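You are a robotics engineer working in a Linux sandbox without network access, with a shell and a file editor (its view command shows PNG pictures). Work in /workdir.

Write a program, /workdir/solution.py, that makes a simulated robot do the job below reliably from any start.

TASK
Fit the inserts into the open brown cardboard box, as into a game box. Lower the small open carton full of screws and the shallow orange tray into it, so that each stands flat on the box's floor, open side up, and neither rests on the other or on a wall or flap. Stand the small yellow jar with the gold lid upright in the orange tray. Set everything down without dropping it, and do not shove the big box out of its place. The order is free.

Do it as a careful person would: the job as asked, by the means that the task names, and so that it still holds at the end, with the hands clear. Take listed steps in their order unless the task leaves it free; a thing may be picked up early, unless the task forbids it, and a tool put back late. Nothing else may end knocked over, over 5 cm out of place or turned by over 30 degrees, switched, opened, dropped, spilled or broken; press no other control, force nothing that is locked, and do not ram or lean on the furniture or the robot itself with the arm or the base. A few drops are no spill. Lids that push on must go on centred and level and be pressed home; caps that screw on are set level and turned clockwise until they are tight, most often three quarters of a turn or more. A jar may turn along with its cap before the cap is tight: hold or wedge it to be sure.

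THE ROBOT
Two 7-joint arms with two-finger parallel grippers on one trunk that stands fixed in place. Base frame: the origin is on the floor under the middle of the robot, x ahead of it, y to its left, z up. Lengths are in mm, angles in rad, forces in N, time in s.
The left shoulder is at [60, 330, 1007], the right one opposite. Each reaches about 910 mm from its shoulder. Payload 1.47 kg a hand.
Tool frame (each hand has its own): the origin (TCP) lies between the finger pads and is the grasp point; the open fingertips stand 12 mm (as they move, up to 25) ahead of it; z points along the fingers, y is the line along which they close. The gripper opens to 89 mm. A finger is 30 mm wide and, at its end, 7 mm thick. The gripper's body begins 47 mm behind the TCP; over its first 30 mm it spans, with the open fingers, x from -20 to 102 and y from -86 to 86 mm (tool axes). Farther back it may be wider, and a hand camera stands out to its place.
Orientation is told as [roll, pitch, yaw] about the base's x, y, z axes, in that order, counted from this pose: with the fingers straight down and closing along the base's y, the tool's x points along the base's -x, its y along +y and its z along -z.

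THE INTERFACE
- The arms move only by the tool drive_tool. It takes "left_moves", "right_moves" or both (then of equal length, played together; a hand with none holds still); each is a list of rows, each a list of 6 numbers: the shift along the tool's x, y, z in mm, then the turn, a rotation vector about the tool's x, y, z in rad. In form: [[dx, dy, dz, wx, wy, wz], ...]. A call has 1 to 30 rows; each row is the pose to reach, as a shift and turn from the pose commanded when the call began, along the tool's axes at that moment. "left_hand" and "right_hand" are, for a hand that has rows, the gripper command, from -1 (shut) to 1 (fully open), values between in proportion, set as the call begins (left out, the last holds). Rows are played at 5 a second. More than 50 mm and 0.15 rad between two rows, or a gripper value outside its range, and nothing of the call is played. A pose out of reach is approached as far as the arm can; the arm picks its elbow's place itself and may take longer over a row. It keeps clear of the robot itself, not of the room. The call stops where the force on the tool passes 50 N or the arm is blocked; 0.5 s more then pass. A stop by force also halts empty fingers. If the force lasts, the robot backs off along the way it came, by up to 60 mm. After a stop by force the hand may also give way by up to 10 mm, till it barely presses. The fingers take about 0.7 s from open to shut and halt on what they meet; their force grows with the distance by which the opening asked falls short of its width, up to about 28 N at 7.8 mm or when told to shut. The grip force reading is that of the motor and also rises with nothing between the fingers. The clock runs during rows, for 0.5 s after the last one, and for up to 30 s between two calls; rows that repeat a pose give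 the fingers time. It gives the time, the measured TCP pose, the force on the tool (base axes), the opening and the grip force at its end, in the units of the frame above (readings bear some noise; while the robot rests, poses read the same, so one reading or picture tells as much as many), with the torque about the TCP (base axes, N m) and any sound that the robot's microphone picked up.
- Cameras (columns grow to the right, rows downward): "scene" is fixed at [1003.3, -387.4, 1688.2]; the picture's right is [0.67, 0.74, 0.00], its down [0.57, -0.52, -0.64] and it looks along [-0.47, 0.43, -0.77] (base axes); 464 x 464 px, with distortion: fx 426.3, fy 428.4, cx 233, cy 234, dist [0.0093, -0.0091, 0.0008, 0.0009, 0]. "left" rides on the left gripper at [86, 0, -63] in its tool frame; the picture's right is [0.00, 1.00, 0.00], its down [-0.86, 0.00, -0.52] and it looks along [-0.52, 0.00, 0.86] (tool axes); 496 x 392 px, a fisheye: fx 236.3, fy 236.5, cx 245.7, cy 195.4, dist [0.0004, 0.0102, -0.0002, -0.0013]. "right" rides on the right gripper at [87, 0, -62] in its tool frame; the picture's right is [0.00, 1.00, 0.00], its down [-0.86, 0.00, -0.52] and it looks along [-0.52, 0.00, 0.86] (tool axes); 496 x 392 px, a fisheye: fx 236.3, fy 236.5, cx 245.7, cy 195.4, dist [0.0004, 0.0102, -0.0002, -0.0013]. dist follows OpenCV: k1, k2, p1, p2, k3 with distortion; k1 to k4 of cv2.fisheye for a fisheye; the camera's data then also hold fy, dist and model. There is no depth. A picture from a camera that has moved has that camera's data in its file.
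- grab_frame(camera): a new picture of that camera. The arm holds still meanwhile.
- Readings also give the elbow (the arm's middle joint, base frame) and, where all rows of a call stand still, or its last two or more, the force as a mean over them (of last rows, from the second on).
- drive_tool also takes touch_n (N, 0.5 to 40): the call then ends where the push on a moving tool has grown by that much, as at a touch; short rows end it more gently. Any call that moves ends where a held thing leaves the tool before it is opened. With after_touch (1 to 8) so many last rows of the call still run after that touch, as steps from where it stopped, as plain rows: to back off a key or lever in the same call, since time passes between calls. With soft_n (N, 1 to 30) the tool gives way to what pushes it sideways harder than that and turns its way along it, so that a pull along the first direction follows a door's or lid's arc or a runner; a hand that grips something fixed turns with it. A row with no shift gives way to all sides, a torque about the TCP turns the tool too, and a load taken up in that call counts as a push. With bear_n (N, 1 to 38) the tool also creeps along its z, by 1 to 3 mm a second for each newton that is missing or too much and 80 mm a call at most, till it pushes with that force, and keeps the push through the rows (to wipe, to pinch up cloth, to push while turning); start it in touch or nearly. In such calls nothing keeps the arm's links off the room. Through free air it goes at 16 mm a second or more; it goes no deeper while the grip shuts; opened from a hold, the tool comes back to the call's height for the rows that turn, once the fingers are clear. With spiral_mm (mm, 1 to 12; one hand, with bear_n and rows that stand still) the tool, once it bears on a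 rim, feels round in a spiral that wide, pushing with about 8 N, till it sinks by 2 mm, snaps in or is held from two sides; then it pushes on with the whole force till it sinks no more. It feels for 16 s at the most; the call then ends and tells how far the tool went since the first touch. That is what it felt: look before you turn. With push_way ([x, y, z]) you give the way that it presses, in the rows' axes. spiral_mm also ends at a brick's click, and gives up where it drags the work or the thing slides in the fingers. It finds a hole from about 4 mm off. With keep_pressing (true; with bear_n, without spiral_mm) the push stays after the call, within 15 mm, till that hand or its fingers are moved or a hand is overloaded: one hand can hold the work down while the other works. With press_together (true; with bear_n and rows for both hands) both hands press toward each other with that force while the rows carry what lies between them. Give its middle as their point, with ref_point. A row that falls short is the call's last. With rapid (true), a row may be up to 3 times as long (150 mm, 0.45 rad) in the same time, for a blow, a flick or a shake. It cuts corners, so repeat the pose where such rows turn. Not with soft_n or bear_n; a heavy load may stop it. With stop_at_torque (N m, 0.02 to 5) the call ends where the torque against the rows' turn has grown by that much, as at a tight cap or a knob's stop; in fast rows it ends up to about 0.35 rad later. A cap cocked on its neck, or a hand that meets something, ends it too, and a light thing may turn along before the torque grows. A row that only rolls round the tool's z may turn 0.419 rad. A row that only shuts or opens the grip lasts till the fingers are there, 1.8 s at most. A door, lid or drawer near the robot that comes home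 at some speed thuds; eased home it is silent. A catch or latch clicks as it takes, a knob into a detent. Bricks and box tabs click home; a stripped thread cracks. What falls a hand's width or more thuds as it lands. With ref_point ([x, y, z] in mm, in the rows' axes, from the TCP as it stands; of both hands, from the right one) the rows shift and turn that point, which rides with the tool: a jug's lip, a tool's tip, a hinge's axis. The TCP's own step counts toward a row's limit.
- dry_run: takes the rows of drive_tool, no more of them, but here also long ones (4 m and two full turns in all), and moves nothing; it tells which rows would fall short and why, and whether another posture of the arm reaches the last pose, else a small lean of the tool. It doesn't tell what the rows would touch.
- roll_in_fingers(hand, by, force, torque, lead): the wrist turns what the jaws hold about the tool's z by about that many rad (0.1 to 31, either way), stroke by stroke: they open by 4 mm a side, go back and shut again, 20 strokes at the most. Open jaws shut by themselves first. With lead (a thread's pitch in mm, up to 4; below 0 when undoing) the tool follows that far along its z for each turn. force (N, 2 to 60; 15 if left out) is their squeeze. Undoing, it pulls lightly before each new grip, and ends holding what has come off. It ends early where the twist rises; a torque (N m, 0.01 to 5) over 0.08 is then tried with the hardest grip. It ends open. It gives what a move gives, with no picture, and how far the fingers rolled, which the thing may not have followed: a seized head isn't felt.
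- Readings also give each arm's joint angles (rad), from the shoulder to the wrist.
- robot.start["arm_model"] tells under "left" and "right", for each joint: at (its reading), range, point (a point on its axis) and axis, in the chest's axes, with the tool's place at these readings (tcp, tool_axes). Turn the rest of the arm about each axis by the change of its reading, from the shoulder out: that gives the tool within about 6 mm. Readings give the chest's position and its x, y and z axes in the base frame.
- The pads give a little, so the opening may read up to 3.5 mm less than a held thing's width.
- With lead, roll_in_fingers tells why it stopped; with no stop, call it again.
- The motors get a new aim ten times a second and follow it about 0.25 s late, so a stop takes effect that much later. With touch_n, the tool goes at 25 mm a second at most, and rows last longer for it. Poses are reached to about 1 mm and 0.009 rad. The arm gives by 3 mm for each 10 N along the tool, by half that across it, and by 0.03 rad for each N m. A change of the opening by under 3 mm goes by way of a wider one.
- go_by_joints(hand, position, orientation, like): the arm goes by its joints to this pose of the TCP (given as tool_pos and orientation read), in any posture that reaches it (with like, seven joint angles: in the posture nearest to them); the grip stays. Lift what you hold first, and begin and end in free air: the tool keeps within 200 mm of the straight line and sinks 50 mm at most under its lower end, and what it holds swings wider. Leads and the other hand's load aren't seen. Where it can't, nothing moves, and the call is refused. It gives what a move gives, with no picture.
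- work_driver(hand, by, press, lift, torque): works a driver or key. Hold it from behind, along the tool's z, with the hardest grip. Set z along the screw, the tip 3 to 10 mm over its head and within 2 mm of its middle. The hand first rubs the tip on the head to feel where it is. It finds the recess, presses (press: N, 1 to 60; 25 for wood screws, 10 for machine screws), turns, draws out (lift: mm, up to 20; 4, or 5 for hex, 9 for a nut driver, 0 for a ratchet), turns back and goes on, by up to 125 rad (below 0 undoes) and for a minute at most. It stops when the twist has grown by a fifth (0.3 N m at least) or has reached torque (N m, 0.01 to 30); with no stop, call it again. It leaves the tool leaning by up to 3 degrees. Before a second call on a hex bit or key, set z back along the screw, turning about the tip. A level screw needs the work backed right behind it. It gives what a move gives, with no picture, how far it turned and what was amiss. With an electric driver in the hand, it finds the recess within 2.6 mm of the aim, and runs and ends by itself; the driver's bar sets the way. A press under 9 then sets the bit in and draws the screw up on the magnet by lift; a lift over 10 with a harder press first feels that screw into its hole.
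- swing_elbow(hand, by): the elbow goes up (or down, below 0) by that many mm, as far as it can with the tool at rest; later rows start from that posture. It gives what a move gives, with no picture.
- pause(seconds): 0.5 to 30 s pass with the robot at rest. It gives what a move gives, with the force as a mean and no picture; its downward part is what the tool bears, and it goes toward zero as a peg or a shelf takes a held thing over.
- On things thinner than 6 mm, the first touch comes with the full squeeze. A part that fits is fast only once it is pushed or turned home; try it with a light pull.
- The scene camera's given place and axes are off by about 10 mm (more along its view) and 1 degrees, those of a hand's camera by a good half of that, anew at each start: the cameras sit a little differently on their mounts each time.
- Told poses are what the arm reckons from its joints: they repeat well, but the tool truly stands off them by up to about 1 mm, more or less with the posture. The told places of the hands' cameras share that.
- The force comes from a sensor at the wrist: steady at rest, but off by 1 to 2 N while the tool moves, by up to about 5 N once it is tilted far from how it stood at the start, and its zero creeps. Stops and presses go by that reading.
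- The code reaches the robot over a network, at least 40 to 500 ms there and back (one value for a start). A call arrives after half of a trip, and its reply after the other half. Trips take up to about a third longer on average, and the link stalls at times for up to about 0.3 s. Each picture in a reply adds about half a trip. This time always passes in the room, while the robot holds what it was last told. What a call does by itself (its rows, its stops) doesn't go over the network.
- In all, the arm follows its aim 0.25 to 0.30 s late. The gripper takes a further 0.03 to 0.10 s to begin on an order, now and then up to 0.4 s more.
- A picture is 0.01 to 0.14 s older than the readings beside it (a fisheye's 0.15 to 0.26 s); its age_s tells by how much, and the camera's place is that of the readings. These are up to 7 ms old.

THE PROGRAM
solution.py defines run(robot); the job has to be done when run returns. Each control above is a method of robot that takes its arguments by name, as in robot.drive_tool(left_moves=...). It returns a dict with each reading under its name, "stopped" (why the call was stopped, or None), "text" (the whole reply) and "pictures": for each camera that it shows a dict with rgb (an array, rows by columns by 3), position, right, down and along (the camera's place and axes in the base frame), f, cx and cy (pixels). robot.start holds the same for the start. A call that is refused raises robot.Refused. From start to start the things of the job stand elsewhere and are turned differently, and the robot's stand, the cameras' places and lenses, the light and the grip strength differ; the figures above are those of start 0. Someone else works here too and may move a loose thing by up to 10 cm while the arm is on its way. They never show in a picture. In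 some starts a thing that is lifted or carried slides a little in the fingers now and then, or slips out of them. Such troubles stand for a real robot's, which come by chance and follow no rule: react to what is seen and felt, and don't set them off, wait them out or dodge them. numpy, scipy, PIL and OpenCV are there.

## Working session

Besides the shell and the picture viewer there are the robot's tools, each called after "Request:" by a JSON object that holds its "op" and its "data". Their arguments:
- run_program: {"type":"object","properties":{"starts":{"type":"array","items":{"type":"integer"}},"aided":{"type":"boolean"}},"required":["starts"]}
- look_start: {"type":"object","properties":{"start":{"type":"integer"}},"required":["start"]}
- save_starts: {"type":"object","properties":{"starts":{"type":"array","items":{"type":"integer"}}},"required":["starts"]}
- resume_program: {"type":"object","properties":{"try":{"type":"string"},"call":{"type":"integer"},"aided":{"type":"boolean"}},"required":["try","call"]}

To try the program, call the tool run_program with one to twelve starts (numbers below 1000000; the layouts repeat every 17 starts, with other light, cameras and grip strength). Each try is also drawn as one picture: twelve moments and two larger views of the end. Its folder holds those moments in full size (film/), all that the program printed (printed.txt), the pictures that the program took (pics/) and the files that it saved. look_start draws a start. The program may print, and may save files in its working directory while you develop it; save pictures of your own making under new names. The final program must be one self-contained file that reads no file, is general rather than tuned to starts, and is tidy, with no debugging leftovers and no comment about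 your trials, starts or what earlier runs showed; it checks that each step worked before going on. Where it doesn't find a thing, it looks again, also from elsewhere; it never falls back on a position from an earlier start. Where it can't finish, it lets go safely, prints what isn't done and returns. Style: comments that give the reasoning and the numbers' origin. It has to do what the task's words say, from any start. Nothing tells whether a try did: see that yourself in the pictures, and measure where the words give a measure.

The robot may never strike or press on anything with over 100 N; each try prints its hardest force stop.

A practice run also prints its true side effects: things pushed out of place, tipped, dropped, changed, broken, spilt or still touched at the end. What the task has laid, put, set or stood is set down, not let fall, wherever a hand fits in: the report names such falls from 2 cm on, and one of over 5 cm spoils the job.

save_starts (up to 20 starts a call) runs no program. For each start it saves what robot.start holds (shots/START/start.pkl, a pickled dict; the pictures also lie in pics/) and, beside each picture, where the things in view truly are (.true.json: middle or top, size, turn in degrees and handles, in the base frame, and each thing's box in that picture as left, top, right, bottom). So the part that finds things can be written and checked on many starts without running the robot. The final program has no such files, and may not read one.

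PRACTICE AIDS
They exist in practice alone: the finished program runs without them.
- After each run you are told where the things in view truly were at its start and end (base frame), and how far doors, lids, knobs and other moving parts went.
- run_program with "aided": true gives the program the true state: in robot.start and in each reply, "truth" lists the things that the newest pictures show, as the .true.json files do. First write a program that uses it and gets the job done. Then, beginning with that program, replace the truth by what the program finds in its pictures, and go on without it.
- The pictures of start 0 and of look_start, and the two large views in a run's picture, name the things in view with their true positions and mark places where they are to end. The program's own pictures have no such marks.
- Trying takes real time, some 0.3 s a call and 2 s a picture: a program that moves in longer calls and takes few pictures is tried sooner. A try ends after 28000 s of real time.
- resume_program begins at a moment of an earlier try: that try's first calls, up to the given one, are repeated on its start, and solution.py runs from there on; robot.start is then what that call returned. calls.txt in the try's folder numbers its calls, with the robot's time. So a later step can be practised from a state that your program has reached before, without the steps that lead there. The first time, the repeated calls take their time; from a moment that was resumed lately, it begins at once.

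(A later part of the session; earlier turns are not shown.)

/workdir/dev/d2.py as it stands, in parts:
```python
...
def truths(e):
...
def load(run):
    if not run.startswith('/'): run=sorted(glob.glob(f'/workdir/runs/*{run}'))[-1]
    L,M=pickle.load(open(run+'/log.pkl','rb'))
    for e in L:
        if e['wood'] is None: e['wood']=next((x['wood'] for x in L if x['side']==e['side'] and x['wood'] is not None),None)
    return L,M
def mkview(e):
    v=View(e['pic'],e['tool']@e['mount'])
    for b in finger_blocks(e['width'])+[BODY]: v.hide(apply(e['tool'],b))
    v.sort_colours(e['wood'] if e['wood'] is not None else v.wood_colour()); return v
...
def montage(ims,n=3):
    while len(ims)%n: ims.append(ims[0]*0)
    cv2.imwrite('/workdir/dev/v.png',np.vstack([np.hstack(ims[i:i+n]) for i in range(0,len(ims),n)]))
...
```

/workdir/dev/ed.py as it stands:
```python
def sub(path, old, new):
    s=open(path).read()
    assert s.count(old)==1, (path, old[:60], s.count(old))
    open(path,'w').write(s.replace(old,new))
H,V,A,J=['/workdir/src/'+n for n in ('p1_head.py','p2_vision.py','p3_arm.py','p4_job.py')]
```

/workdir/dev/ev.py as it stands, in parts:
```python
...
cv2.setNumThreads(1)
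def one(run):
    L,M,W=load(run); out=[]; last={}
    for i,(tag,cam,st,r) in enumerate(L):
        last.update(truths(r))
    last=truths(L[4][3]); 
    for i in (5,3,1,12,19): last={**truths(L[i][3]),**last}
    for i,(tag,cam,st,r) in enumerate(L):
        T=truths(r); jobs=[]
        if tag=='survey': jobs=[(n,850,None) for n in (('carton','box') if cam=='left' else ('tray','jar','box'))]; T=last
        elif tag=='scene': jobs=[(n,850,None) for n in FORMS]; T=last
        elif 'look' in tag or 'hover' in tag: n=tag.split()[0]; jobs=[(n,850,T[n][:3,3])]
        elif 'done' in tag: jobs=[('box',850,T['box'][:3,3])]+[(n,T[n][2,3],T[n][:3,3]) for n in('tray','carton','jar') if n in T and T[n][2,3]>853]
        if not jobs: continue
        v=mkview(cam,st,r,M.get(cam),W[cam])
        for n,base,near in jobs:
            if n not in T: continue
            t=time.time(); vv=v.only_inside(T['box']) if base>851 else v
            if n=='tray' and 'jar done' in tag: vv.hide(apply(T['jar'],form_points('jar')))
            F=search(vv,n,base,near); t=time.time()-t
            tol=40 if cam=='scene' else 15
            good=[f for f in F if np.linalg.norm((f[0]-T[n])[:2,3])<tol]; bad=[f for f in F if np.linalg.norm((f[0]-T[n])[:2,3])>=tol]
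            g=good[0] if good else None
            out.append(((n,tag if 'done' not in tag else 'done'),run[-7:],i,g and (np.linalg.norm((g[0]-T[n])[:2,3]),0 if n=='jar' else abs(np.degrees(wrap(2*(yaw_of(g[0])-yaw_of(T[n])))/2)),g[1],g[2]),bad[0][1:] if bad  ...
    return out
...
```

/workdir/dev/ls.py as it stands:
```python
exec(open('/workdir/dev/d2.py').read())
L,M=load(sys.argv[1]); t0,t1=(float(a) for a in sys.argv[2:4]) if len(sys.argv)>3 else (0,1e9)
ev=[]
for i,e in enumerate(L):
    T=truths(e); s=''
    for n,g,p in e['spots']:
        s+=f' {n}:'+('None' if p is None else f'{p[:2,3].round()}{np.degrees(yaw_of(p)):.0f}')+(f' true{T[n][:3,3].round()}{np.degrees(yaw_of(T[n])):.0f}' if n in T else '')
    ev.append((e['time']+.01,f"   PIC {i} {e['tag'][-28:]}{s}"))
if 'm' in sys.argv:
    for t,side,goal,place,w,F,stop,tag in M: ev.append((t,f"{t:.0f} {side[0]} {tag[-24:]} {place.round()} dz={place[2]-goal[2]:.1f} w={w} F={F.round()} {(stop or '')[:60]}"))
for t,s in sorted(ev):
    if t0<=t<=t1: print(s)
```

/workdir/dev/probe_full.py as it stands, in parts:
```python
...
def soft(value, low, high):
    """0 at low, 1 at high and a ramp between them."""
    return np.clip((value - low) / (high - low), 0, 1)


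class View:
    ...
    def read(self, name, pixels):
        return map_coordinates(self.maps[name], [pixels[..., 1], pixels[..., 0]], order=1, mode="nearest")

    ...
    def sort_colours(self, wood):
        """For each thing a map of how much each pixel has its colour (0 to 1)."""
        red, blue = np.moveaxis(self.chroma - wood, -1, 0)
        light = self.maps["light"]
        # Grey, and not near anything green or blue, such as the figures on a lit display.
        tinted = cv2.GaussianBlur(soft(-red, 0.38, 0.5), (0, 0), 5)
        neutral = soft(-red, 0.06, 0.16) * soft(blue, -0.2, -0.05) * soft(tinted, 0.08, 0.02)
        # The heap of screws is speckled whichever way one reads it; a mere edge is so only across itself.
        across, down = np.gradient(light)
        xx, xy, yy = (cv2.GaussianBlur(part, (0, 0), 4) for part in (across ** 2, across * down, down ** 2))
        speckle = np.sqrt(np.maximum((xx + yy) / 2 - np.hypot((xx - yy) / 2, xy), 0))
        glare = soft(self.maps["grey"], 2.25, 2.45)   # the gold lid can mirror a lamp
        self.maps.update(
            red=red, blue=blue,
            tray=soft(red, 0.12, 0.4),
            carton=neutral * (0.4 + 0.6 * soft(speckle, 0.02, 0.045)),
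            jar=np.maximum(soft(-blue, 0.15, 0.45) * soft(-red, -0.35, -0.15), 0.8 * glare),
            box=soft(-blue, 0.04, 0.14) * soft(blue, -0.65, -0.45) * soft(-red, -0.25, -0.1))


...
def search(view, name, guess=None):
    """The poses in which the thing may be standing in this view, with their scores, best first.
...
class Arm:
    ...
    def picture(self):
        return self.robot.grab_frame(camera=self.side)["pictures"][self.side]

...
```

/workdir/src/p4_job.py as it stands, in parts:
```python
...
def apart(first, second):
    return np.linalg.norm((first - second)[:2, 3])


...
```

```bash
cd /workdir && sed -n 1,60p dev/d2.py; python3 dev/ls.py 021_start178 | tail -32; python3 dev/ls.py 021_start174 0 190 m | cut -c1-170
```

```text
import pickle,glob,sys,os
for f in sorted(glob.glob('/workdir/src/p*.py')): exec(open(f).read())
np.set_printoptions(precision=2,suppress=True,linewidth=170)
NAMES={'box of wood screws':'carton','orange sponge dish':'tray','small wax jar':'jar'}
H={'carton':26,'tray':11,'jar':35}
def truths(e):
    T={}
    for x in e['truth'] or []:
        if x['name'] in NAMES and 'centre' in x and 'yaw' in x:
            n=NAMES[x['name']]; c=x['centre']; T[n]=level(c[0],c[1],c[2]-H[n],np.radians(x['yaw'])); T[n+'_tilt']=x['tilt']
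        if x['name']=='open cardboard box' and 'box' not in T:
            a=np.radians(x['yaw']); T['box']=level(*x['centre'][:2],850,a)@pose_of([-2.1,2.8,0])
        if x['name']=='carton': T['box']=level(*x['top'][:2],850,np.radians(x['yaw']))
    return T
def load(run):
    if not run.startswith('/'): run=sorted(glob.glob(f'/workdir/runs/*{run}'))[-1]
    L,M=pickle.load(open(run+'/log.pkl','rb'))
    for e in L:
        if e['wood'] is None: e['wood']=next((x['wood'] for x in L if x['side']==e['side'] and x['wood'] is not None),None)
    return L,M
def mkview(e):
    v=View(e['pic'],e['tool']@e['mount'])
    for b in finger_blocks(e['width'])+[BODY]: v.hide(apply(e['tool'],b))
    v.sort_colours(e['wood'] if e['wood'] is not None else v.wood_colour()); return v
def draw(v,edges,im=None,k=1,col=(0,255,0)):
    if im is None: im=cv2.resize(v.picture['rgb'][:,:,::-1],None,fx=k,fy=k,interpolation=cv2.INTER_CUBIC)
    for e in edges:
        for u in v.project(e[0]): cv2.circle(im,tuple(((u+.5)*k).astype(int)),1,col,-1)
    return im
def montage(ims,n=3):
    while len(ims)%n: ims.append(ims[0]*0)
    cv2.imwrite('/workdir/dev/v.png',np.vstack([np.hstack(ims[i:i+n]) for i in range(0,len(ims),n)]))
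OLD=sorted(glob.glob('/workdir/dev/old/*'))
   PIC 10 ert/take_hold/see_again/look tray:[ 517. -191.]85 true[ 518. -195.  850.]85
   PIC 11 2/put_in/views_into_box/look
   PIC 12 sert/put_in2/put_in/release2
   PIC 13 inspect/views_into_box/look tray:[546. -33.]177 true[543. -33. 856.]177
   PIC 14 insert/find/look carton:[759. 399.]125 true[759. 401. 850.]126
   PIC 15 ert/take_hold/see_again/look carton:[758. 401.]126 true[759. 401. 850.]126
   PIC 16 ert/take_hold/see_again/look carton:[758. 401.]126 true[759. 401. 850.]126
   PIC 17 2/put_in/views_into_box/look
   PIC 18 inspect/views_into_box/look carton:[538.  56.]175 true[538.  58. 856.]177 tray:[545. -32.]177 true[543. -33. 856.]177
   PIC 19 ert/take_hold/see_again/look carton:[537.  57.]177 true[538.  58. 856.]177
   PIC 20 ert/take_hold/see_again/look carton:[537.  57.]177 true[538.  58. 856.]177
   PIC 21 2/put_in/views_into_box/look
   PIC 22 sert/put_in2/put_in/release2
   PIC 23 inspect/views_into_box/look carton:[538.  55.]176 true[539.  57. 856.]178 tray:[546. -33.]177 true[543. -33. 856.]177
   PIC 24 /guesses/views_of_bench/look
   PIC 25 /guesses/views_of_bench/look
   PIC 26 insert/find/look jar:None true[ 550. -460.  850.]-90
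   PIC 27 insert/find/look jar:None true[ 550. -460.  850.]-90
   PIC 28 /guesses/views_of_bench/look
   PIC 29 /guesses/views_of_bench/look
   PIC 30 /guesses/views_of_bench/look
   PIC 31 /guesses/views_of_bench/look
   PIC 32 insert/find/look jar:None true[ 550. -460.  850.]-90
   PIC 33 insert/find/look jar:None true[ 550. -460.  850.]-90
   PIC 34 /guesses/views_of_bench/look
   PIC 35 /guesses/views_of_bench/look
   PIC 36 insert/find/look jar:[ 549. -461.]-0 true[ 550. -460.  850.]-90
   PIC 37 ert/take_hold/see_again/look jar:[ 550. -460.]-0 true[ 550. -460.  850.]-90
   PIC 38 ert/take_hold/see_again/look jar:[ 550. -461.]-0 true[ 550. -460.  850.]-90
   PIC 39 2/put_in/views_into_box/look
   PIC 40 sert/put_in2/put_in/release2
   PIC 41 inspect/views_into_box/look jar:[556. -27.]180 true[555. -26. 860.]65 carton:[538.  55.]179 true[539.  57. 856.]178 tray:[546. -34.]177 true[543. -33. 856.]177
8 r survey/park/travel/go [ 380. -470. 1150.] dz=0.0 w=88.8 F=[0. 0. 0.] 
10 l survey/park/rise/go [ 370.  127. 1150.] dz=-0.1 w=88.8 F=[0. 0. 0.] 
18 l survey/park/travel/go [ 381.  470. 1150.] dz=0.2 w=88.8 F=[0. 0. 0.] 
23 r rvey/calibrate/travel/go [ 451. -421. 1220.] dz=-0.2 w=88.8 F=[-0.  0.  0.] 
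   PIC 0 survey/calibrate
   PIC 1 survey/look
29 r use/park/travel/go [ 380. -469. 1150.] dz=-0.4 w=88.8 F=[0. 0. 0.] 
34 l rvey/calibrate/travel/go [ 450.  420. 1220.] dz=-0.4 w=88.8 F=[0. 0. 0.] 
   PIC 2 survey/calibrate
   PIC 3 survey/look
49 l survey/find/travel/go [ 598.  100. 1120.] dz=-0.2 w=88.8 F=[0. 0. 0.] 
   PIC 4 survey/find/look box:[600. 101.]90 true[600. 100. 850.]-90
58 l use/park/rise/go [ 598.  100. 1151.] dz=0.7 w=88.8 F=[ 0. -0.  0.] 
61 l use/park/travel/go [ 381.  471. 1148.] dz=-1.5 w=88.8 F=[ 0. -0. -0.] 
66 r insert/find/travel/go [ 600. -198. 1150.] dz=0.2 w=88.8 F=[-0.  0.  0.] 
   PIC 5 insert/find/look tray:[ 595. -235.]153 true[ 592. -235.  850.]153
68 r sert/take_hold/travel/go [ 603. -194. 1090.] dz=0.3 w=29.6 F=[-0.  0. -0.] 
75 r insert/take_hold/go [ 603. -193.  951.] dz=-0.1 w=29.6 F=[-0.  0.  0.] 
   PIC 6 ert/take_hold/see_again/look tray:[ 594. -235.]153 true[ 592. -235.  850.]153
77 r insert/take_hold/go [ 601. -193.  946.] dz=0.1 w=29.6 F=[ 0.  0. -0.] 
81 r insert/take_hold/go [ 601. -193.  881.] dz=0.0 w=29.6 F=[-0.  0. -0.] 
   PIC 7 ert/take_hold/see_again/look tray:[ 592. -236.]153 true[ 592. -235.  850.]153
84 r insert/take_hold/grip [ 601. -193.  881.] dz=0.2 w=2.7 F=[-0.  0.  0.] 
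85 r insert/go [ 601. -192.  901.] dz=-0.1 w=2.7 F=[-0.  0. -0.] 
88 r _into_box/travel/rise/go [ 601. -193. 1091.] dz=0.7 w=2.7 F=[ 0.  0. -0.] 
91 r views_into_box/travel/go [ 599.   60. 1096.] dz=0.6 w=2.7 F=[-0.  0. -0.] 
   PIC 8 2/put_in/views_into_box/look
93 r put_in/lower2/travel/go [ 575.   76. 1089.] dz=-0.8 w=2.7 F=[-0.  0. -0.] 
97 r put_in2/put_in/lower2/go [575.  76. 958.] dz=0.5 w=2.7 F=[-0.  0. -0.] 
99 r put_in2/put_in/lower2 [575.  76. 958.] dz=0.1 w=14.7 F=[-0.  0.  0.] 
101 r put_in2/put_in/lower2 [575.  76. 958.] dz=0.0 w=0.0 F=[-0.  0.  0.] 
102 r put_in2/put_in/lower2 [575.  76. 958.] dz=0.0 w=0.0 F=[-0.  0.  0.] 
105 r rise/go [ 575.   76. 1091.] dz=0.6 w=0.0 F=[ 0.  0. -0.] 
107 r views_into_box/travel/go [ 601.  101. 1120.] dz=-0.3 w=88.8 F=[-0.  0. -0.] 
   PIC 9 inspect/views_into_box/look tray:[590.  38.]178 true[586.  38. 856.]-180
109 r sert/take_hold/travel/go [ 580.   79. 1090.] dz=-0.5 w=29.6 F=[-0.  0. -0.] 
116 r insert/take_hold/go [580.  79. 957.] dz=-0.1 w=29.6 F=[0. 0. 0.] 
   PIC 10 ert/take_hold/see_again/look tray:[587.  38.]180 true[586.  38. 856.]-180
118 r insert/take_hold/go [574.  79. 952.] dz=-0.3 w=29.6 F=[-0.  0.  0.] 
121 r insert/take_hold/go [576.  79. 903.] dz=15.8 w=29.6 F=[0. 0. 1.] stopped in row 7 (right hand): the force on the tool changed
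   PIC 11 ert/take_hold/see_again/look tray:[624. 101.]178 true[623. 101. 856.]-180
126 r rise/go [ 576.   80. 1090.] dz=0.3 w=29.6 F=[-0.  0. -0.] 
128 r views_into_box/travel/go [ 602.  100. 1120.] dz=0.4 w=88.8 F=[0. 0. 0.] 
   PIC 12 inspect/views_into_box/look tray:[627. 100.]179 true[623. 101. 856.]-180
130 r views_into_box/travel/go [ 600.   99. 1120.] dz=-0.5 w=88.8 F=[-0.  0.  0.] 
   PIC 13 inspect/views_into_box/look tray:[628. 100.]180 true[623. 101. 856.]-180
132 r sert/take_hold/travel/go [ 584.  142. 1090.] dz=-0.2 w=29.6 F=[ 0.  0. -0.] 
139 r insert/take_hold/go [583. 141. 958.] dz=0.5 w=29.6 F=[-0.  0.  0.] 
   PIC 14 ert/take_hold/see_again/look tray:[624. 102.]-180 true[623. 101. 856.]-180
141 r insert/take_hold/go [579. 143. 951.] dz=-0.6 w=29.6 F=[0. 0. 0.] 
144 r insert/take_hold/go [579. 142. 888.] dz=0.5 w=29.6 F=[0. 0. 0.] 
   PIC 15 ert/take_hold/see_again/look tray:[623. 101.]-180 true[623. 101. 856.]-180
147 r insert/take_hold/grip [579. 142. 888.] dz=0.0 w=2.7 F=[0. 0. 0.] 
149 r insert/go [578. 142. 906.] dz=-0.8 w=2.7 F=[-0.  0. -0.] 
152 r _into_box/travel/rise/go [ 578.  143. 1090.] dz=0.5 w=2.7 F=[ 0.  0. -0.] 
154 r views_into_box/travel/go [ 601.   58. 1096.] dz=0.5 w=2.7 F=[ 0.  0. -0.] 
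   PIC 16 2/put_in/views_into_box/look
156 r lower2/lower/travel/go [ 575.   77. 1090.] dz=0.0 w=2.7 F=[0. 0. 0.] 
165 r put_in/lower2/lower/go [574.  77. 902.] dz=-0.4 w=2.7 F=[ 0.  0. -0.] 
168 r put_in/lower2/lower/go [575.  76. 887.] dz=10.3 w=2.7 F=[0. 0. 0.] stopped in row 10 (right hand): the force on the tool change
   PIC 17 sert/put_in2/put_in/release2
170 r in/release2/release/grip [575.  76. 887.] dz=0.1 w=16.0 F=[-0.  0.  0.] 
174 r release2/release/rise/go [ 576.   75. 1090.] dz=0.3 w=16.0 F=[-0.  0.  0.] 
176 r views_into_box/travel/go [ 601.  101. 1120.] dz=-0.5 w=88.4 F=[-0.  0.  0.] 
   PIC 18 inspect/views_into_box/look tray:[623.  35.]-180 true[619.  36. 856.]-180
178 r use/park/rise/go [ 601.  101. 1150.] dz=-0.2 w=88.4 F=[-0.  0.  0.] 
183 r use/park/travel/go [ 379. -470. 1148.] dz=-1.8 w=88.4 F=[-0.  0. -0.] 
186 l insert/find/travel/go [ 678.  553. 1149.] dz=-0.6 w=88.8 F=[0. 0. 0.] 
   PIC 19 insert/find/look carton:[683. 557.]9 true[683. 556. 850.]-171
189 l sert/take_hold/travel/go [ 679.  557. 1090.] dz=0.2 w=88.8 F=[0. 0. 0.] 
```

```bash
cd /workdir && cat > dev/t1.py <<'Q'
exec(open('/workdir/dev/d2.py').read())
L,M=load('021_start178'); ims=[]
for i in (1,24,26,30,35,36):
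    e=L[i]; v=mkview(e); T=truths(e)
    r=search(v,'jar')
    print(i,e['side'],e['tool'][:3,3].round(),e['wood'],[(p[:2,3].round().tolist(),round(s,2),round(c,2)) for p,s,c in r])
    im=v.picture['rgb'][:,:,::-1].copy()
    ims.append(im)
    if i in(1,24,30): ims.append(cv2.cvtColor((v.maps['jar']*255).astype(np.uint8),cv2.COLOR_GRAY2BGR))
montage(ims)
Q
python3 dev/t1.py
```

```text
1 right [ 429.  -20. 1200.] [ 0.22 -0.13] [([422.0, -47.0], 0.25, np.float64(0.39)), ([294.0, -36.0], 0.21, np.float64(0.27)), ([346.0, -755.0], 0.52, np.float64(0.1)), ([286.0, -604.0], 0.69, np.float64(0.06)), ([183.0, 215.0], 0.33, np.float64(0.12)), ([634.0, -480.0], 0.08, np.float64(0.1))]
24 left [ 451.  420. 1221.] [ 0.22 -0.13] [([874.0, -16.0], 0.61, np.float64(0.15)), ([867.0, 23.0], 0.52, np.float64(0.1)), ([812.0, 196.0], 0.47, np.float64(0.09)), ([553.0, 194.0], 0.52, np.float64(0.07)), ([793.0, 120.0], 0.34, np.float64(0.11)), ([766.0, -423.0], 0.79, np.float64(-0.02))]
26 right [  84. -370. 1150.] [ 0.22 -0.13] [([544.0, -459.0], 0.9, np.float64(0.46)), ([83.0, -347.0], 0.23, np.float64(0.35)), ([219.0, -52.0], 0.24, np.float64(0.18)), ([234.0, -500.0], 0.38, np.float64(0.1)), ([427.0, -695.0], 0.1, np.float64(0.23)), ([464.0, -492.0], 0.22, np.float64(0.1))]
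30 left [ 560.  400. 1169.] [ 0.22 -0.13] [([772.0, 113.0], 0.25, np.float64(0.09)), ([580.0, 188.0], 0.38, np.float64(0.05)), ([473.0, -6.0], 0.44, np.float64(0.04)), ([734.0, 13.0], 0.15, np.float64(0.11)), ([770.0, 156.0], 0.15, np.float64(0.06))]
35 right [ 300. -520. 1200.] [ 0.22 -0.13] [([548.0, -462.0], 0.85, np.float64(0.52)), ([685.0, -574.0], 0.41, np.float64(0.24)), ([99.0, 98.0], 0.28, np.float64(0.34)), ([89.0, -413.0], 0.27, np.float64(0.32)), ([468.0, -316.0], 0.18, np.float64(0.21)), ([470.0, -487.0], 0.12, np.float64(0.13))]
36 right [ 547. -461. 1149.] [ 0.22 -0.13] [([110.0, -380.0], 0.52, np.float64(0.47)), ([761.0, -86.0], 0.5, np.float64(0.42)), ([178.0, 90.0], 0.28, np.float64(0.43)), ([81.0, 236.0], 0.38, np.float64(0.32)), ([178.0, 90.0], 0.28, np.float64(0.43)), ([195.0, -406.0], 0.25, np.float64(0.3))]
```

View /workdir/dev/v.png

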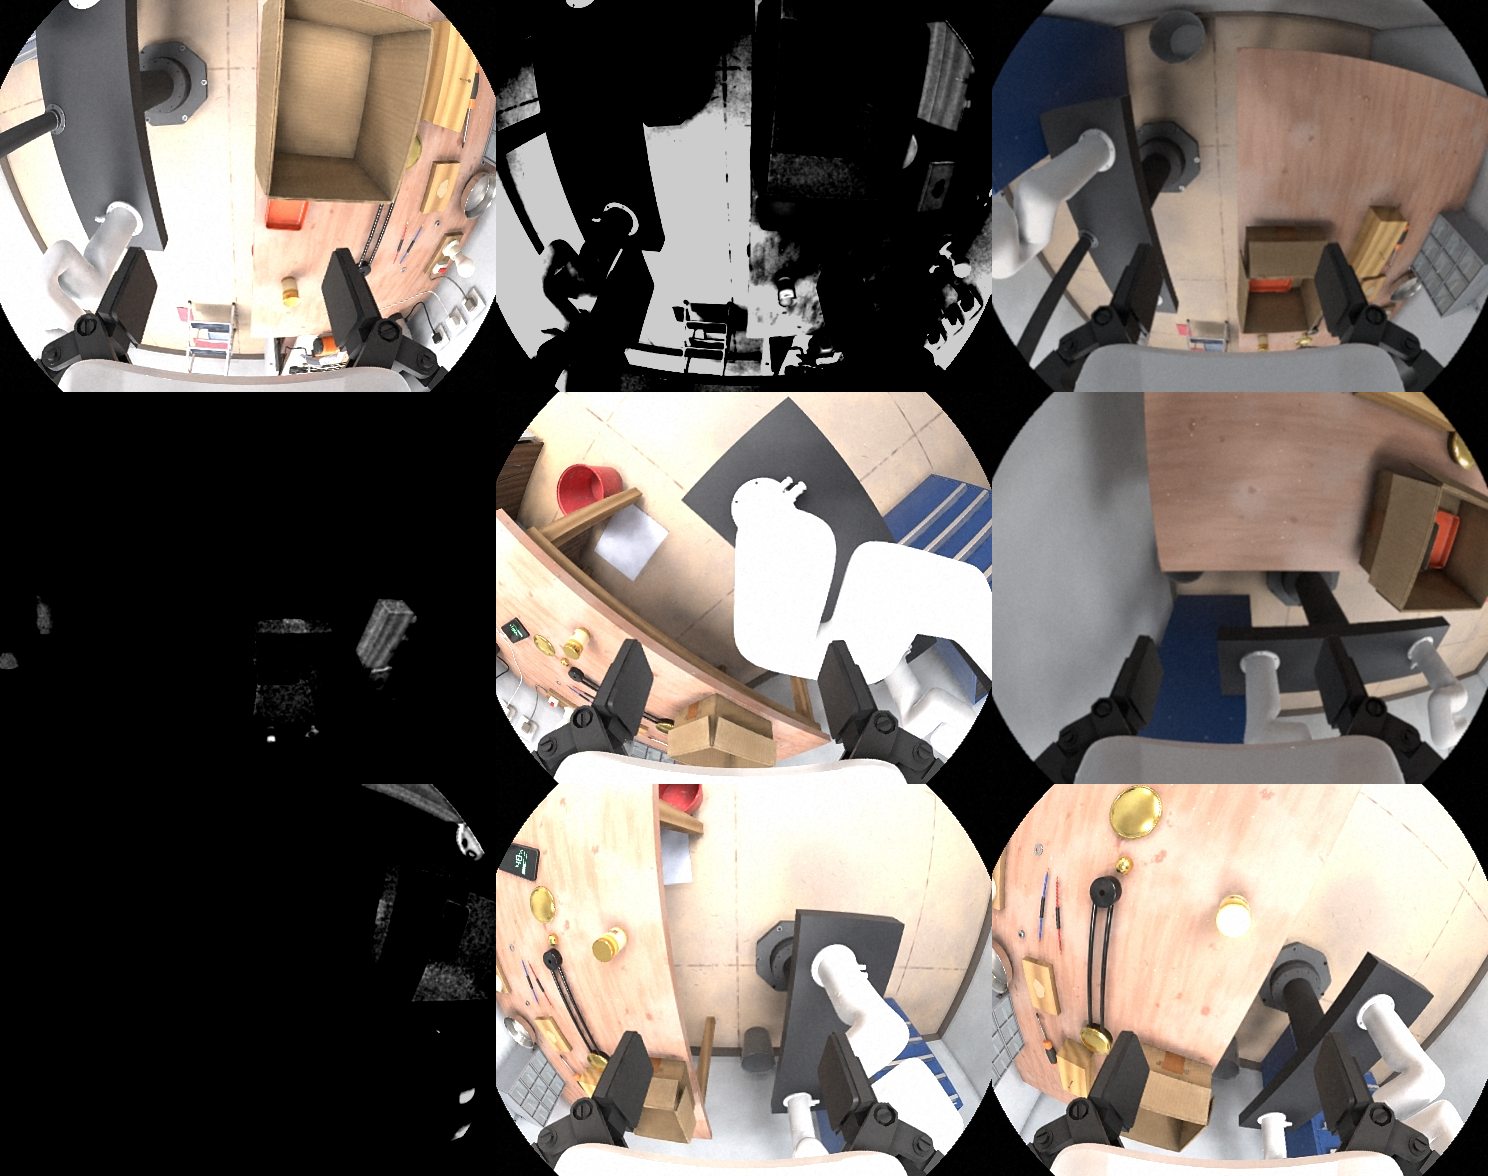

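```bash
cd /workdir && ls shots | wc -l; ls shots | tr '\n' ' '; ls shots/$(ls shots | head -1) shots/$(ls shots | head -1)/pics; cat > dev/expo.py <<'Q'
exec(open('/workdir/dev/d2.py').read())
rows=[]
for run in sorted(glob.glob('/workdir/runs/*_start*')):
    if not os.path.exists(run+'/log.pkl'): continue
    try: L,M=load(run)
    except Exception as ex: continue
    for side in ('left','right'):
        es=[e for e in L if e['side']==side and e['tag'].endswith('survey/look')]
        if not es: continue
        rgb=es[0]['pic']['rgb']; g=rgb.mean(2)[40:300,80:420]
        rows.append((np.percentile(g,75),(g>235).mean(),run[-12:],side,es[0]['wood']))
rows.sort(key=lambda r:r[0]); print(len(rows))
for r in rows[:6]+rows[-14:]: print(f'{r[0]:.0f} {r[1]:.2f}',*r[2:])
print(np.percentile([r[0] for r in rows],[5,25,50,75,95]))
Q
python3 dev/expo.py
```

```text
17
0 1 10 11 12 13 14 15 16 2 3 4 5 6 7 8 9 shots/0:
pics
start.pkl

shots/0/pics:
000_left.json
000_left.png
000_left.true.json
000_right.json
000_right.png
000_right.true.json
000_scene.json
000_scene.png
000_scene.true.json
196
107 0.00 019_start138 right [ 0.26 -0.19]
109 0.00 /008_start32 right [ 0.23 -0.11]
110 0.00 /007_start10 right [ 0.23 -0.1 ]
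111 0.00 16_start2011 right [ 0.19 -0.09]
113 0.00 015_start101 right [ 0.19 -0.12]
114 0.00 /007_start16 right [ 0.24 -0.13]
173 0.00 021_start165 left [ 0.21 -0.17]
175 0.00 015_start108 right [ 0.23 -0.14]
175 0.07 s/007_start5 left [ 0.23 -0.11]
176 0.07 014_start100 left [ 0.21 -0.11]
176 0.09 16_start2006 left [ 0.19 -0.1 ]
177 0.06 16_start2010 left [ 0.19 -0.1 ]
178 0.00 017_start123 left [ 0.23 -0.15]
178 0.02 014_start109 left [ 0.18 -0.12]
180 0.12 /013_start39 left [ 0.22 -0.08]
181 0.11 014_start108 left [ 0.27 -0.16]
190 0.02 014_start104 left [ 0.17 -0.06]
193 0.11 014_start107 left [ 0.17 -0.07]
231 0.24 021_start178 right [ 0.22 -0.13]
240 0.31 017_start123 right [ 0.2  -0.16]
[115.67 127.17 139.38 153.67 176.  ]
```

```bash
cd /workdir && ls runs/021_start178/pics | head -5; ls runs | awk -F_ '{print $1}' | uniq -c | tr '\n' ' '; cat > dev/t2.py <<'Q'
exec(open('/workdir/dev/d2.py').read())
ims=[]
for r in ('021_start178','017_start123'):
    L,M=load(r)
    es=[e for e in L if e['side']=='right']
    print(r,[(e['tag'][-14:],int(np.percentile(e['pic']['rgb'].mean(2)[40:300,80:420],75))) for e in es])
L,M=load('021_start178')
for i in (7,9,10,11,13,38,39,41,37): ims.append(L[i]['pic']['rgb'][:,:,::-1].copy())
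montage(ims)
Q
python3 dev/t2.py
```

```text
000_left.json
000_left.png
000_right.json
000_right.png
000_scene.json
      1 002       1 003       2 004       8 005       2 006       8 007      12 008       1 009       1 010       1 011       1 012      12 013      12 014      12 015      12 016      12 017       1 018       4 019       6 020       6 021 021_start178 [('rvey/calibrate', 229), ('rvey/calibrate', 233), ('survey/look', 231), ('_of_bench/look', 233), ('sert/find/look', 203), ('see_again/look', 196), ('see_again/look', 190), ('_into_box/look', 155), ('ut_in/release2', 187), ('_into_box/look', 162), ('_of_bench/look', 240), ('sert/find/look', 253), ('sert/find/look', 252), ('_of_bench/look', 233), ('_of_bench/look', 235), ('sert/find/look', 230), ('_of_bench/look', 245), ('sert/find/look', 236), ('see_again/look', 241), ('see_again/look', 231), ('_into_box/look', 140), ('ut_in/release2', 156), ('_into_box/look', 140)]
017_start123 [('rvey/calibrate', 245), ('survey/look', 240), ('pick/find/look', 235), ('see_again/look', 227), ('see_again/look', 180), ('_into_box/look', 198), ('pick/find/look', 229), ('pick/find/look', 223), ('see_again/look', 223), ('see_again/look', 205), ('_into_box/look', 170), ('ut_in/release2', 224), ('_into_box/look', 205), ('pick/find/look', 241), ('see_again/look', 245), ('see_again/look', 225), ('_into_box/look', 156), ('ut_in/release2', 185), ('_into_box/look', 178)]
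```

View /workdir/dev/v.png

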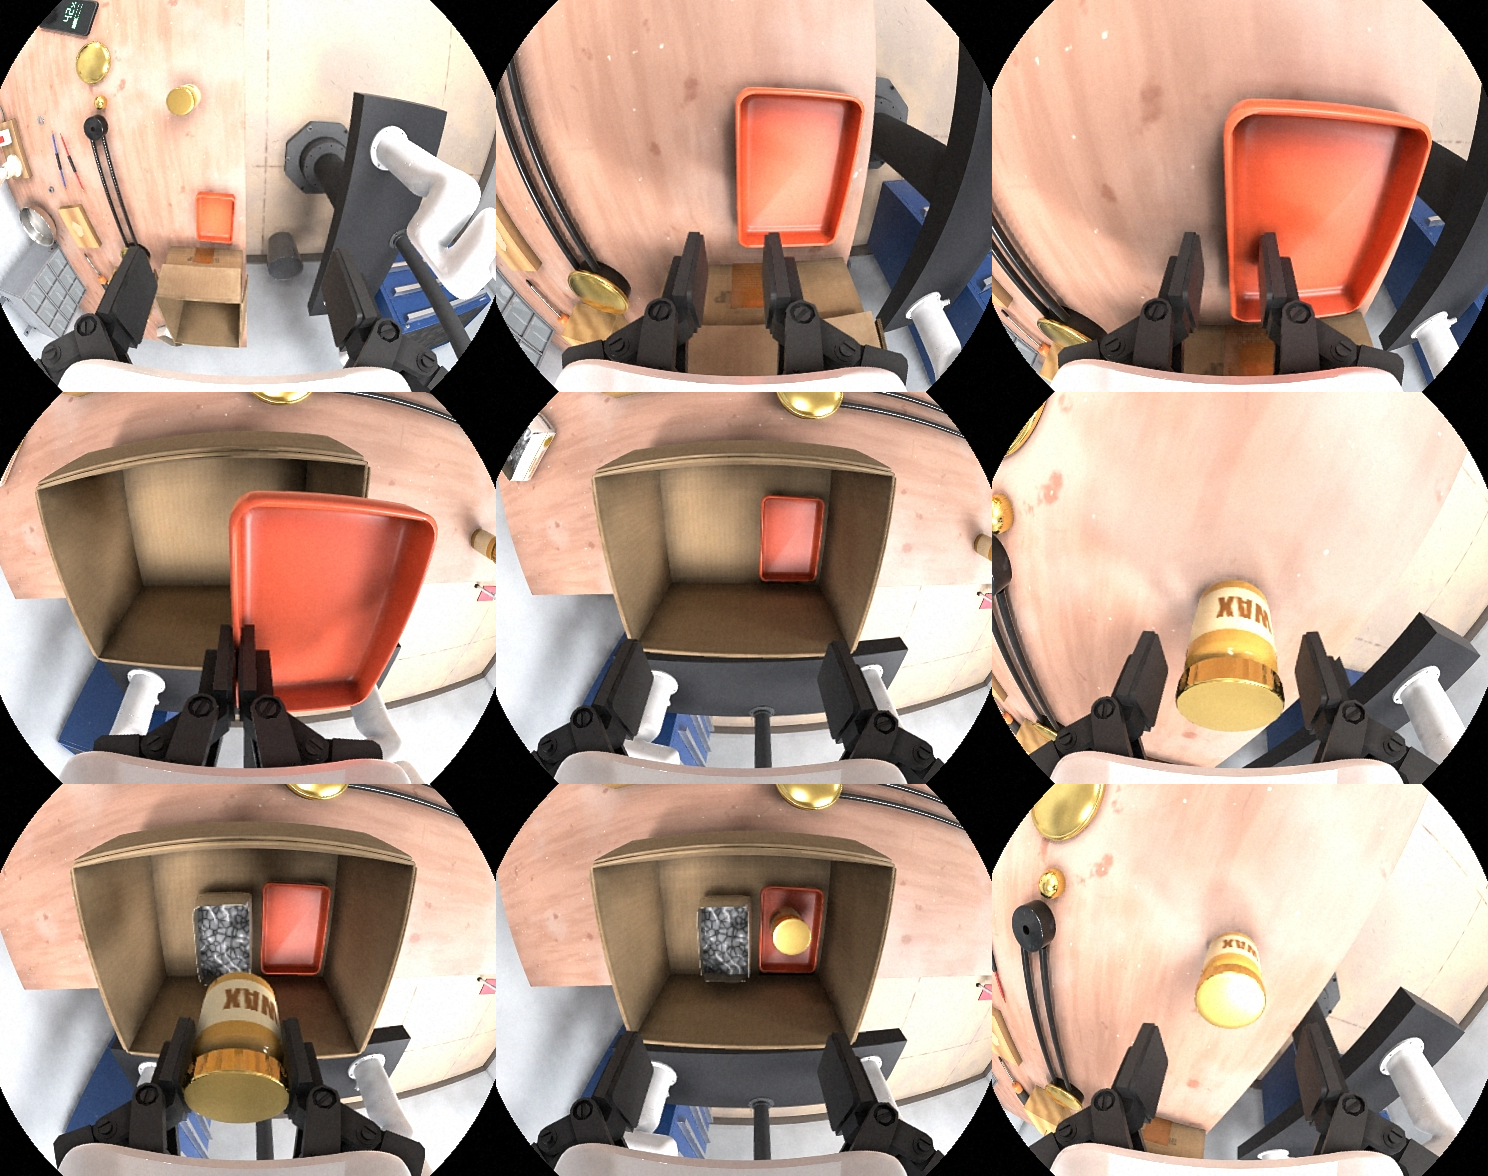

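```bash
cd /workdir && python3 - <<'Q'
exec(open('dev/ed.py').read())
sub('dev/bench.py',"def one(run):\n","def one(run):\n    try: return one_(run)\n    except (IndexError,KeyError) as ex: print('skip',run,repr(ex)); return []\ndef one_(run):\n")
Q
export OMP_NUM_THREADS=1 OPENBLAS_NUM_THREADS=1; python3 dev/bench.py 0 014 017 ; python3 dev/bench.py 240 014 017
```

```text
skip /workdir/runs/014_start101 IndexError('list index out of range')
boxin          155/155 maxerr 4.4 min [0.65 0.46] med [0.83 0.65]
find box       23/23 maxerr 2.3 min [0.69 0.82] med [0.83 0.88]
find carton    26/26 maxerr 5.3 min [0.6 0.8] med [0.7  0.89]
find jar       25/25 maxerr 3.1 min [0.67 0.25] med [0.87 0.6 ]
find tray      33/33 maxerr 6.9 min [0.75 0.65] med [0.98 0.99] 017:124@5 017:124@8 017:124@9
grasp carton   26/26 maxerr 1.7 min [0.53 0.33] med [0.6  0.55]
grasp jar      25/25 maxerr 2.3 min [0.72 0.38] med [0.82 0.6 ]
grasp tray     25/25 maxerr 3.2 min [0.74 0.86] med [0.88 0.98]
hover carton   26/26 maxerr 1.9 min [0.61 0.59] med [0.72 0.79]
hover jar      25/25 maxerr 1.6 min [0.75 0.31] med [0.88 0.66]
hover tray     31/31 maxerr 3.6 min [0.77 0.8 ] med [0.91 0.99]
in box         1/1 maxerr 6.2 min [0.87 0.5 ] med [0.87 0.5 ] 017:121@24
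in carton      58/58 maxerr 4.6 min [0.7  0.71] med [0.88 0.8 ]
in jar         26/26 maxerr 27.2 min [0.62 0.51] med [0.78 0.7 ] 017:131@22 017:131@23 017:131@24 017:131@25 017:131@26
in tray        81/81 maxerr 6.8 min [0.68 0.62] med [0.9  0.79] 017:121@10 017:128@46 017:128@66
mount          46/46 maxerr 0.0 min [0 0] med [0. 0.]
survey box     23/23 maxerr 8.5 min [0 0] med [0. 0.]
survey carton  23/23 maxerr 3.7 min [0 0] med [0. 0.]
survey jar     23/23 maxerr 5.2 min [0 0] med [0. 0.]
survey tray    23/23 maxerr 6.7 min [0 0] med [0. 0.]
Still running in the background as job /tmp/bash_jobs.1000/77a89f4eadfc (pid 5662).
```

```bash
cd /workdir && tail -20 /tmp/bash_jobs.1000/77a89f4eadfc/stdout
```

```text
boxin          155/155 maxerr 4.4 min [0.65 0.46] med [0.83 0.67]
find box       23/23 maxerr 2.2 min [0.72 0.82] med [0.82 0.89]
find carton    26/26 maxerr 5.5 min [0.54 0.5 ] med [0.71 0.8 ]
find jar       23/25 maxerr 3.2 min [0.6  0.08] med [0.74 0.41] 014:108@20 014:109@17
find tray      32/33 maxerr 7.3 min [0.59 0.57] med [0.85 0.77] 014:104@5 017:124@5 017:124@8 017:124@9
grasp carton   26/26 maxerr 176.3 min [0.52 0.21] med [0.59 0.5 ] 014:110@13
grasp jar      25/25 maxerr 2.3 min [0.72 0.21] med [0.83 0.47]
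grasp tray     25/25 maxerr 4.6 min [0.73 0.76] med [0.87 0.89]
hover carton   25/26 maxerr 1.9 min [0.58 0.38] med [0.7  0.74] 014:110@12
hover jar      25/25 maxerr 1.9 min [0.75 0.31] med [0.82 0.51]
hover tray     31/31 maxerr 3.9 min [0.63 0.59] med [0.87 0.82]
in box         1/1 maxerr 6.1 min [0.85 0.55] med [0.85 0.55] 017:121@24
in carton      57/58 maxerr 4.7 min [0.71 0.34] med [0.87 0.8 ] 014:110@16
in jar         26/26 maxerr 27.9 min [0.63 0.53] med [0.77 0.7 ] 017:131@22 017:131@23 017:131@24 017:131@25 017:131@26
in tray        81/81 maxerr 7.1 min [0.67 0.59] med [0.9  0.74] 017:121@10 017:121@27 017:128@21 017:128@46 017:128@66 017:128@89
mount          46/46 maxerr 0.3 min [0 0] med [0. 0.]
survey box     23/23 maxerr 13.4 min [0 0] med [0. 0.]
survey carton  22/23 maxerr 4.0 min [0 0] med [0. 0.] 017:128@-1
survey jar     16/23 maxerr 3.5 min [0 0] med [0. 0.] 014:104@-1 014:105@-1 014:111@-1 017:120@-1 017:121@-1 017:122@-1
survey tray    23/23 maxerr 8.4 min [0 0] med [0. 0.]
```

```bash
cd /workdir && python3 - <<'Q'
exec(open('dev/ed.py').read())
sub(V,'''        glare = soft(self.maps["grey"], 2.25, 2.45)   # the gold lid can mirror a lamp
''','''        # The gold lid can mirror a lamp. It fills a twentieth of a picture at most; more white is overexposure.
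        glare = soft(self.maps["grey"], 2.25, 2.45)
        glare *= soft(glare[self.clear > 0].mean(), 0.1, 0.05)
''')
Q
cat > dev/t3.py <<'Q'
import sys; sys.argv=['x','240']
exec(open('/workdir/dev/bench.py').read().split("if __name__")[0])
ims=[]
for r,i,n in (('014_start110',3,'carton'),('014_start110',12,'carton'),('014_start110',16,'carton'),('014_start108',20,'jar'),('014_start109',17,'jar'),('014_start104',5,'tray')):
    L=prepared(r); e=L[i]; v=mkview(e); T=truths(e)
    print(r,i,e['wood'],load(r)[0][i]['wood'],[(round(apart(p,T[n]),1),round(s,2),round(float(c),2)) for p,s,c in search(v,n,T[n])][:3])
    ims+=[v.picture['rgb'][:,:,::-1].copy(),cv2.cvtColor((v.maps[n]*255).astype(np.uint8),cv2.COLOR_GRAY2BGR)]
montage([cv2.resize(i,None,fx=.7,fy=.7,interpolation=cv2.INTER_AREA) for i in ims],4)
Q
python3 dev/t3.py
```

```text
014_start110 3 [ 0.24 -0.17] [ 0.33 -0.17] [(np.float64(1.2), 0.67, 0.38), (np.float64(1.2), 0.67, 0.38), (np.float64(1.2), 0.67, 0.38)]
014_start110 12 [ 0.24 -0.17] [ 0.33 -0.17] [(np.float64(1.2), 0.72, 0.38), (np.float64(1.2), 0.72, 0.38), (np.float64(1.2), 0.72, 0.38)]
014_start110 16 [ 0.24 -0.17] [ 0.33 -0.17] [(np.float64(15.2), 0.68, 0.33), (np.float64(15.2), 0.68, 0.33), (np.float64(0.6), 0.53, 0.32)]
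014_start108 20 [ 0.24 -0.14] [ 0.23 -0.14] [(np.float64(1.2), 0.62, 0.45), (np.float64(1.2), 0.61, 0.45), (np.float64(1.2), 0.58, 0.45)]
014_start109 17 [ 0.23 -0.14] [ 0.23 -0.13] [(np.float64(2.8), 0.66, 0.24), (np.float64(2.8), 0.64, 0.24), (np.float64(2.5), 0.6, 0.23)]
014_start104 5 [ 0.22 -0.11] [ 0.21 -0.11] [(np.float64(2.8), 0.6, 0.89), (np.float64(2.8), 0.59, 0.89), (np.float64(2.9), 0.58, 0.89)]
```

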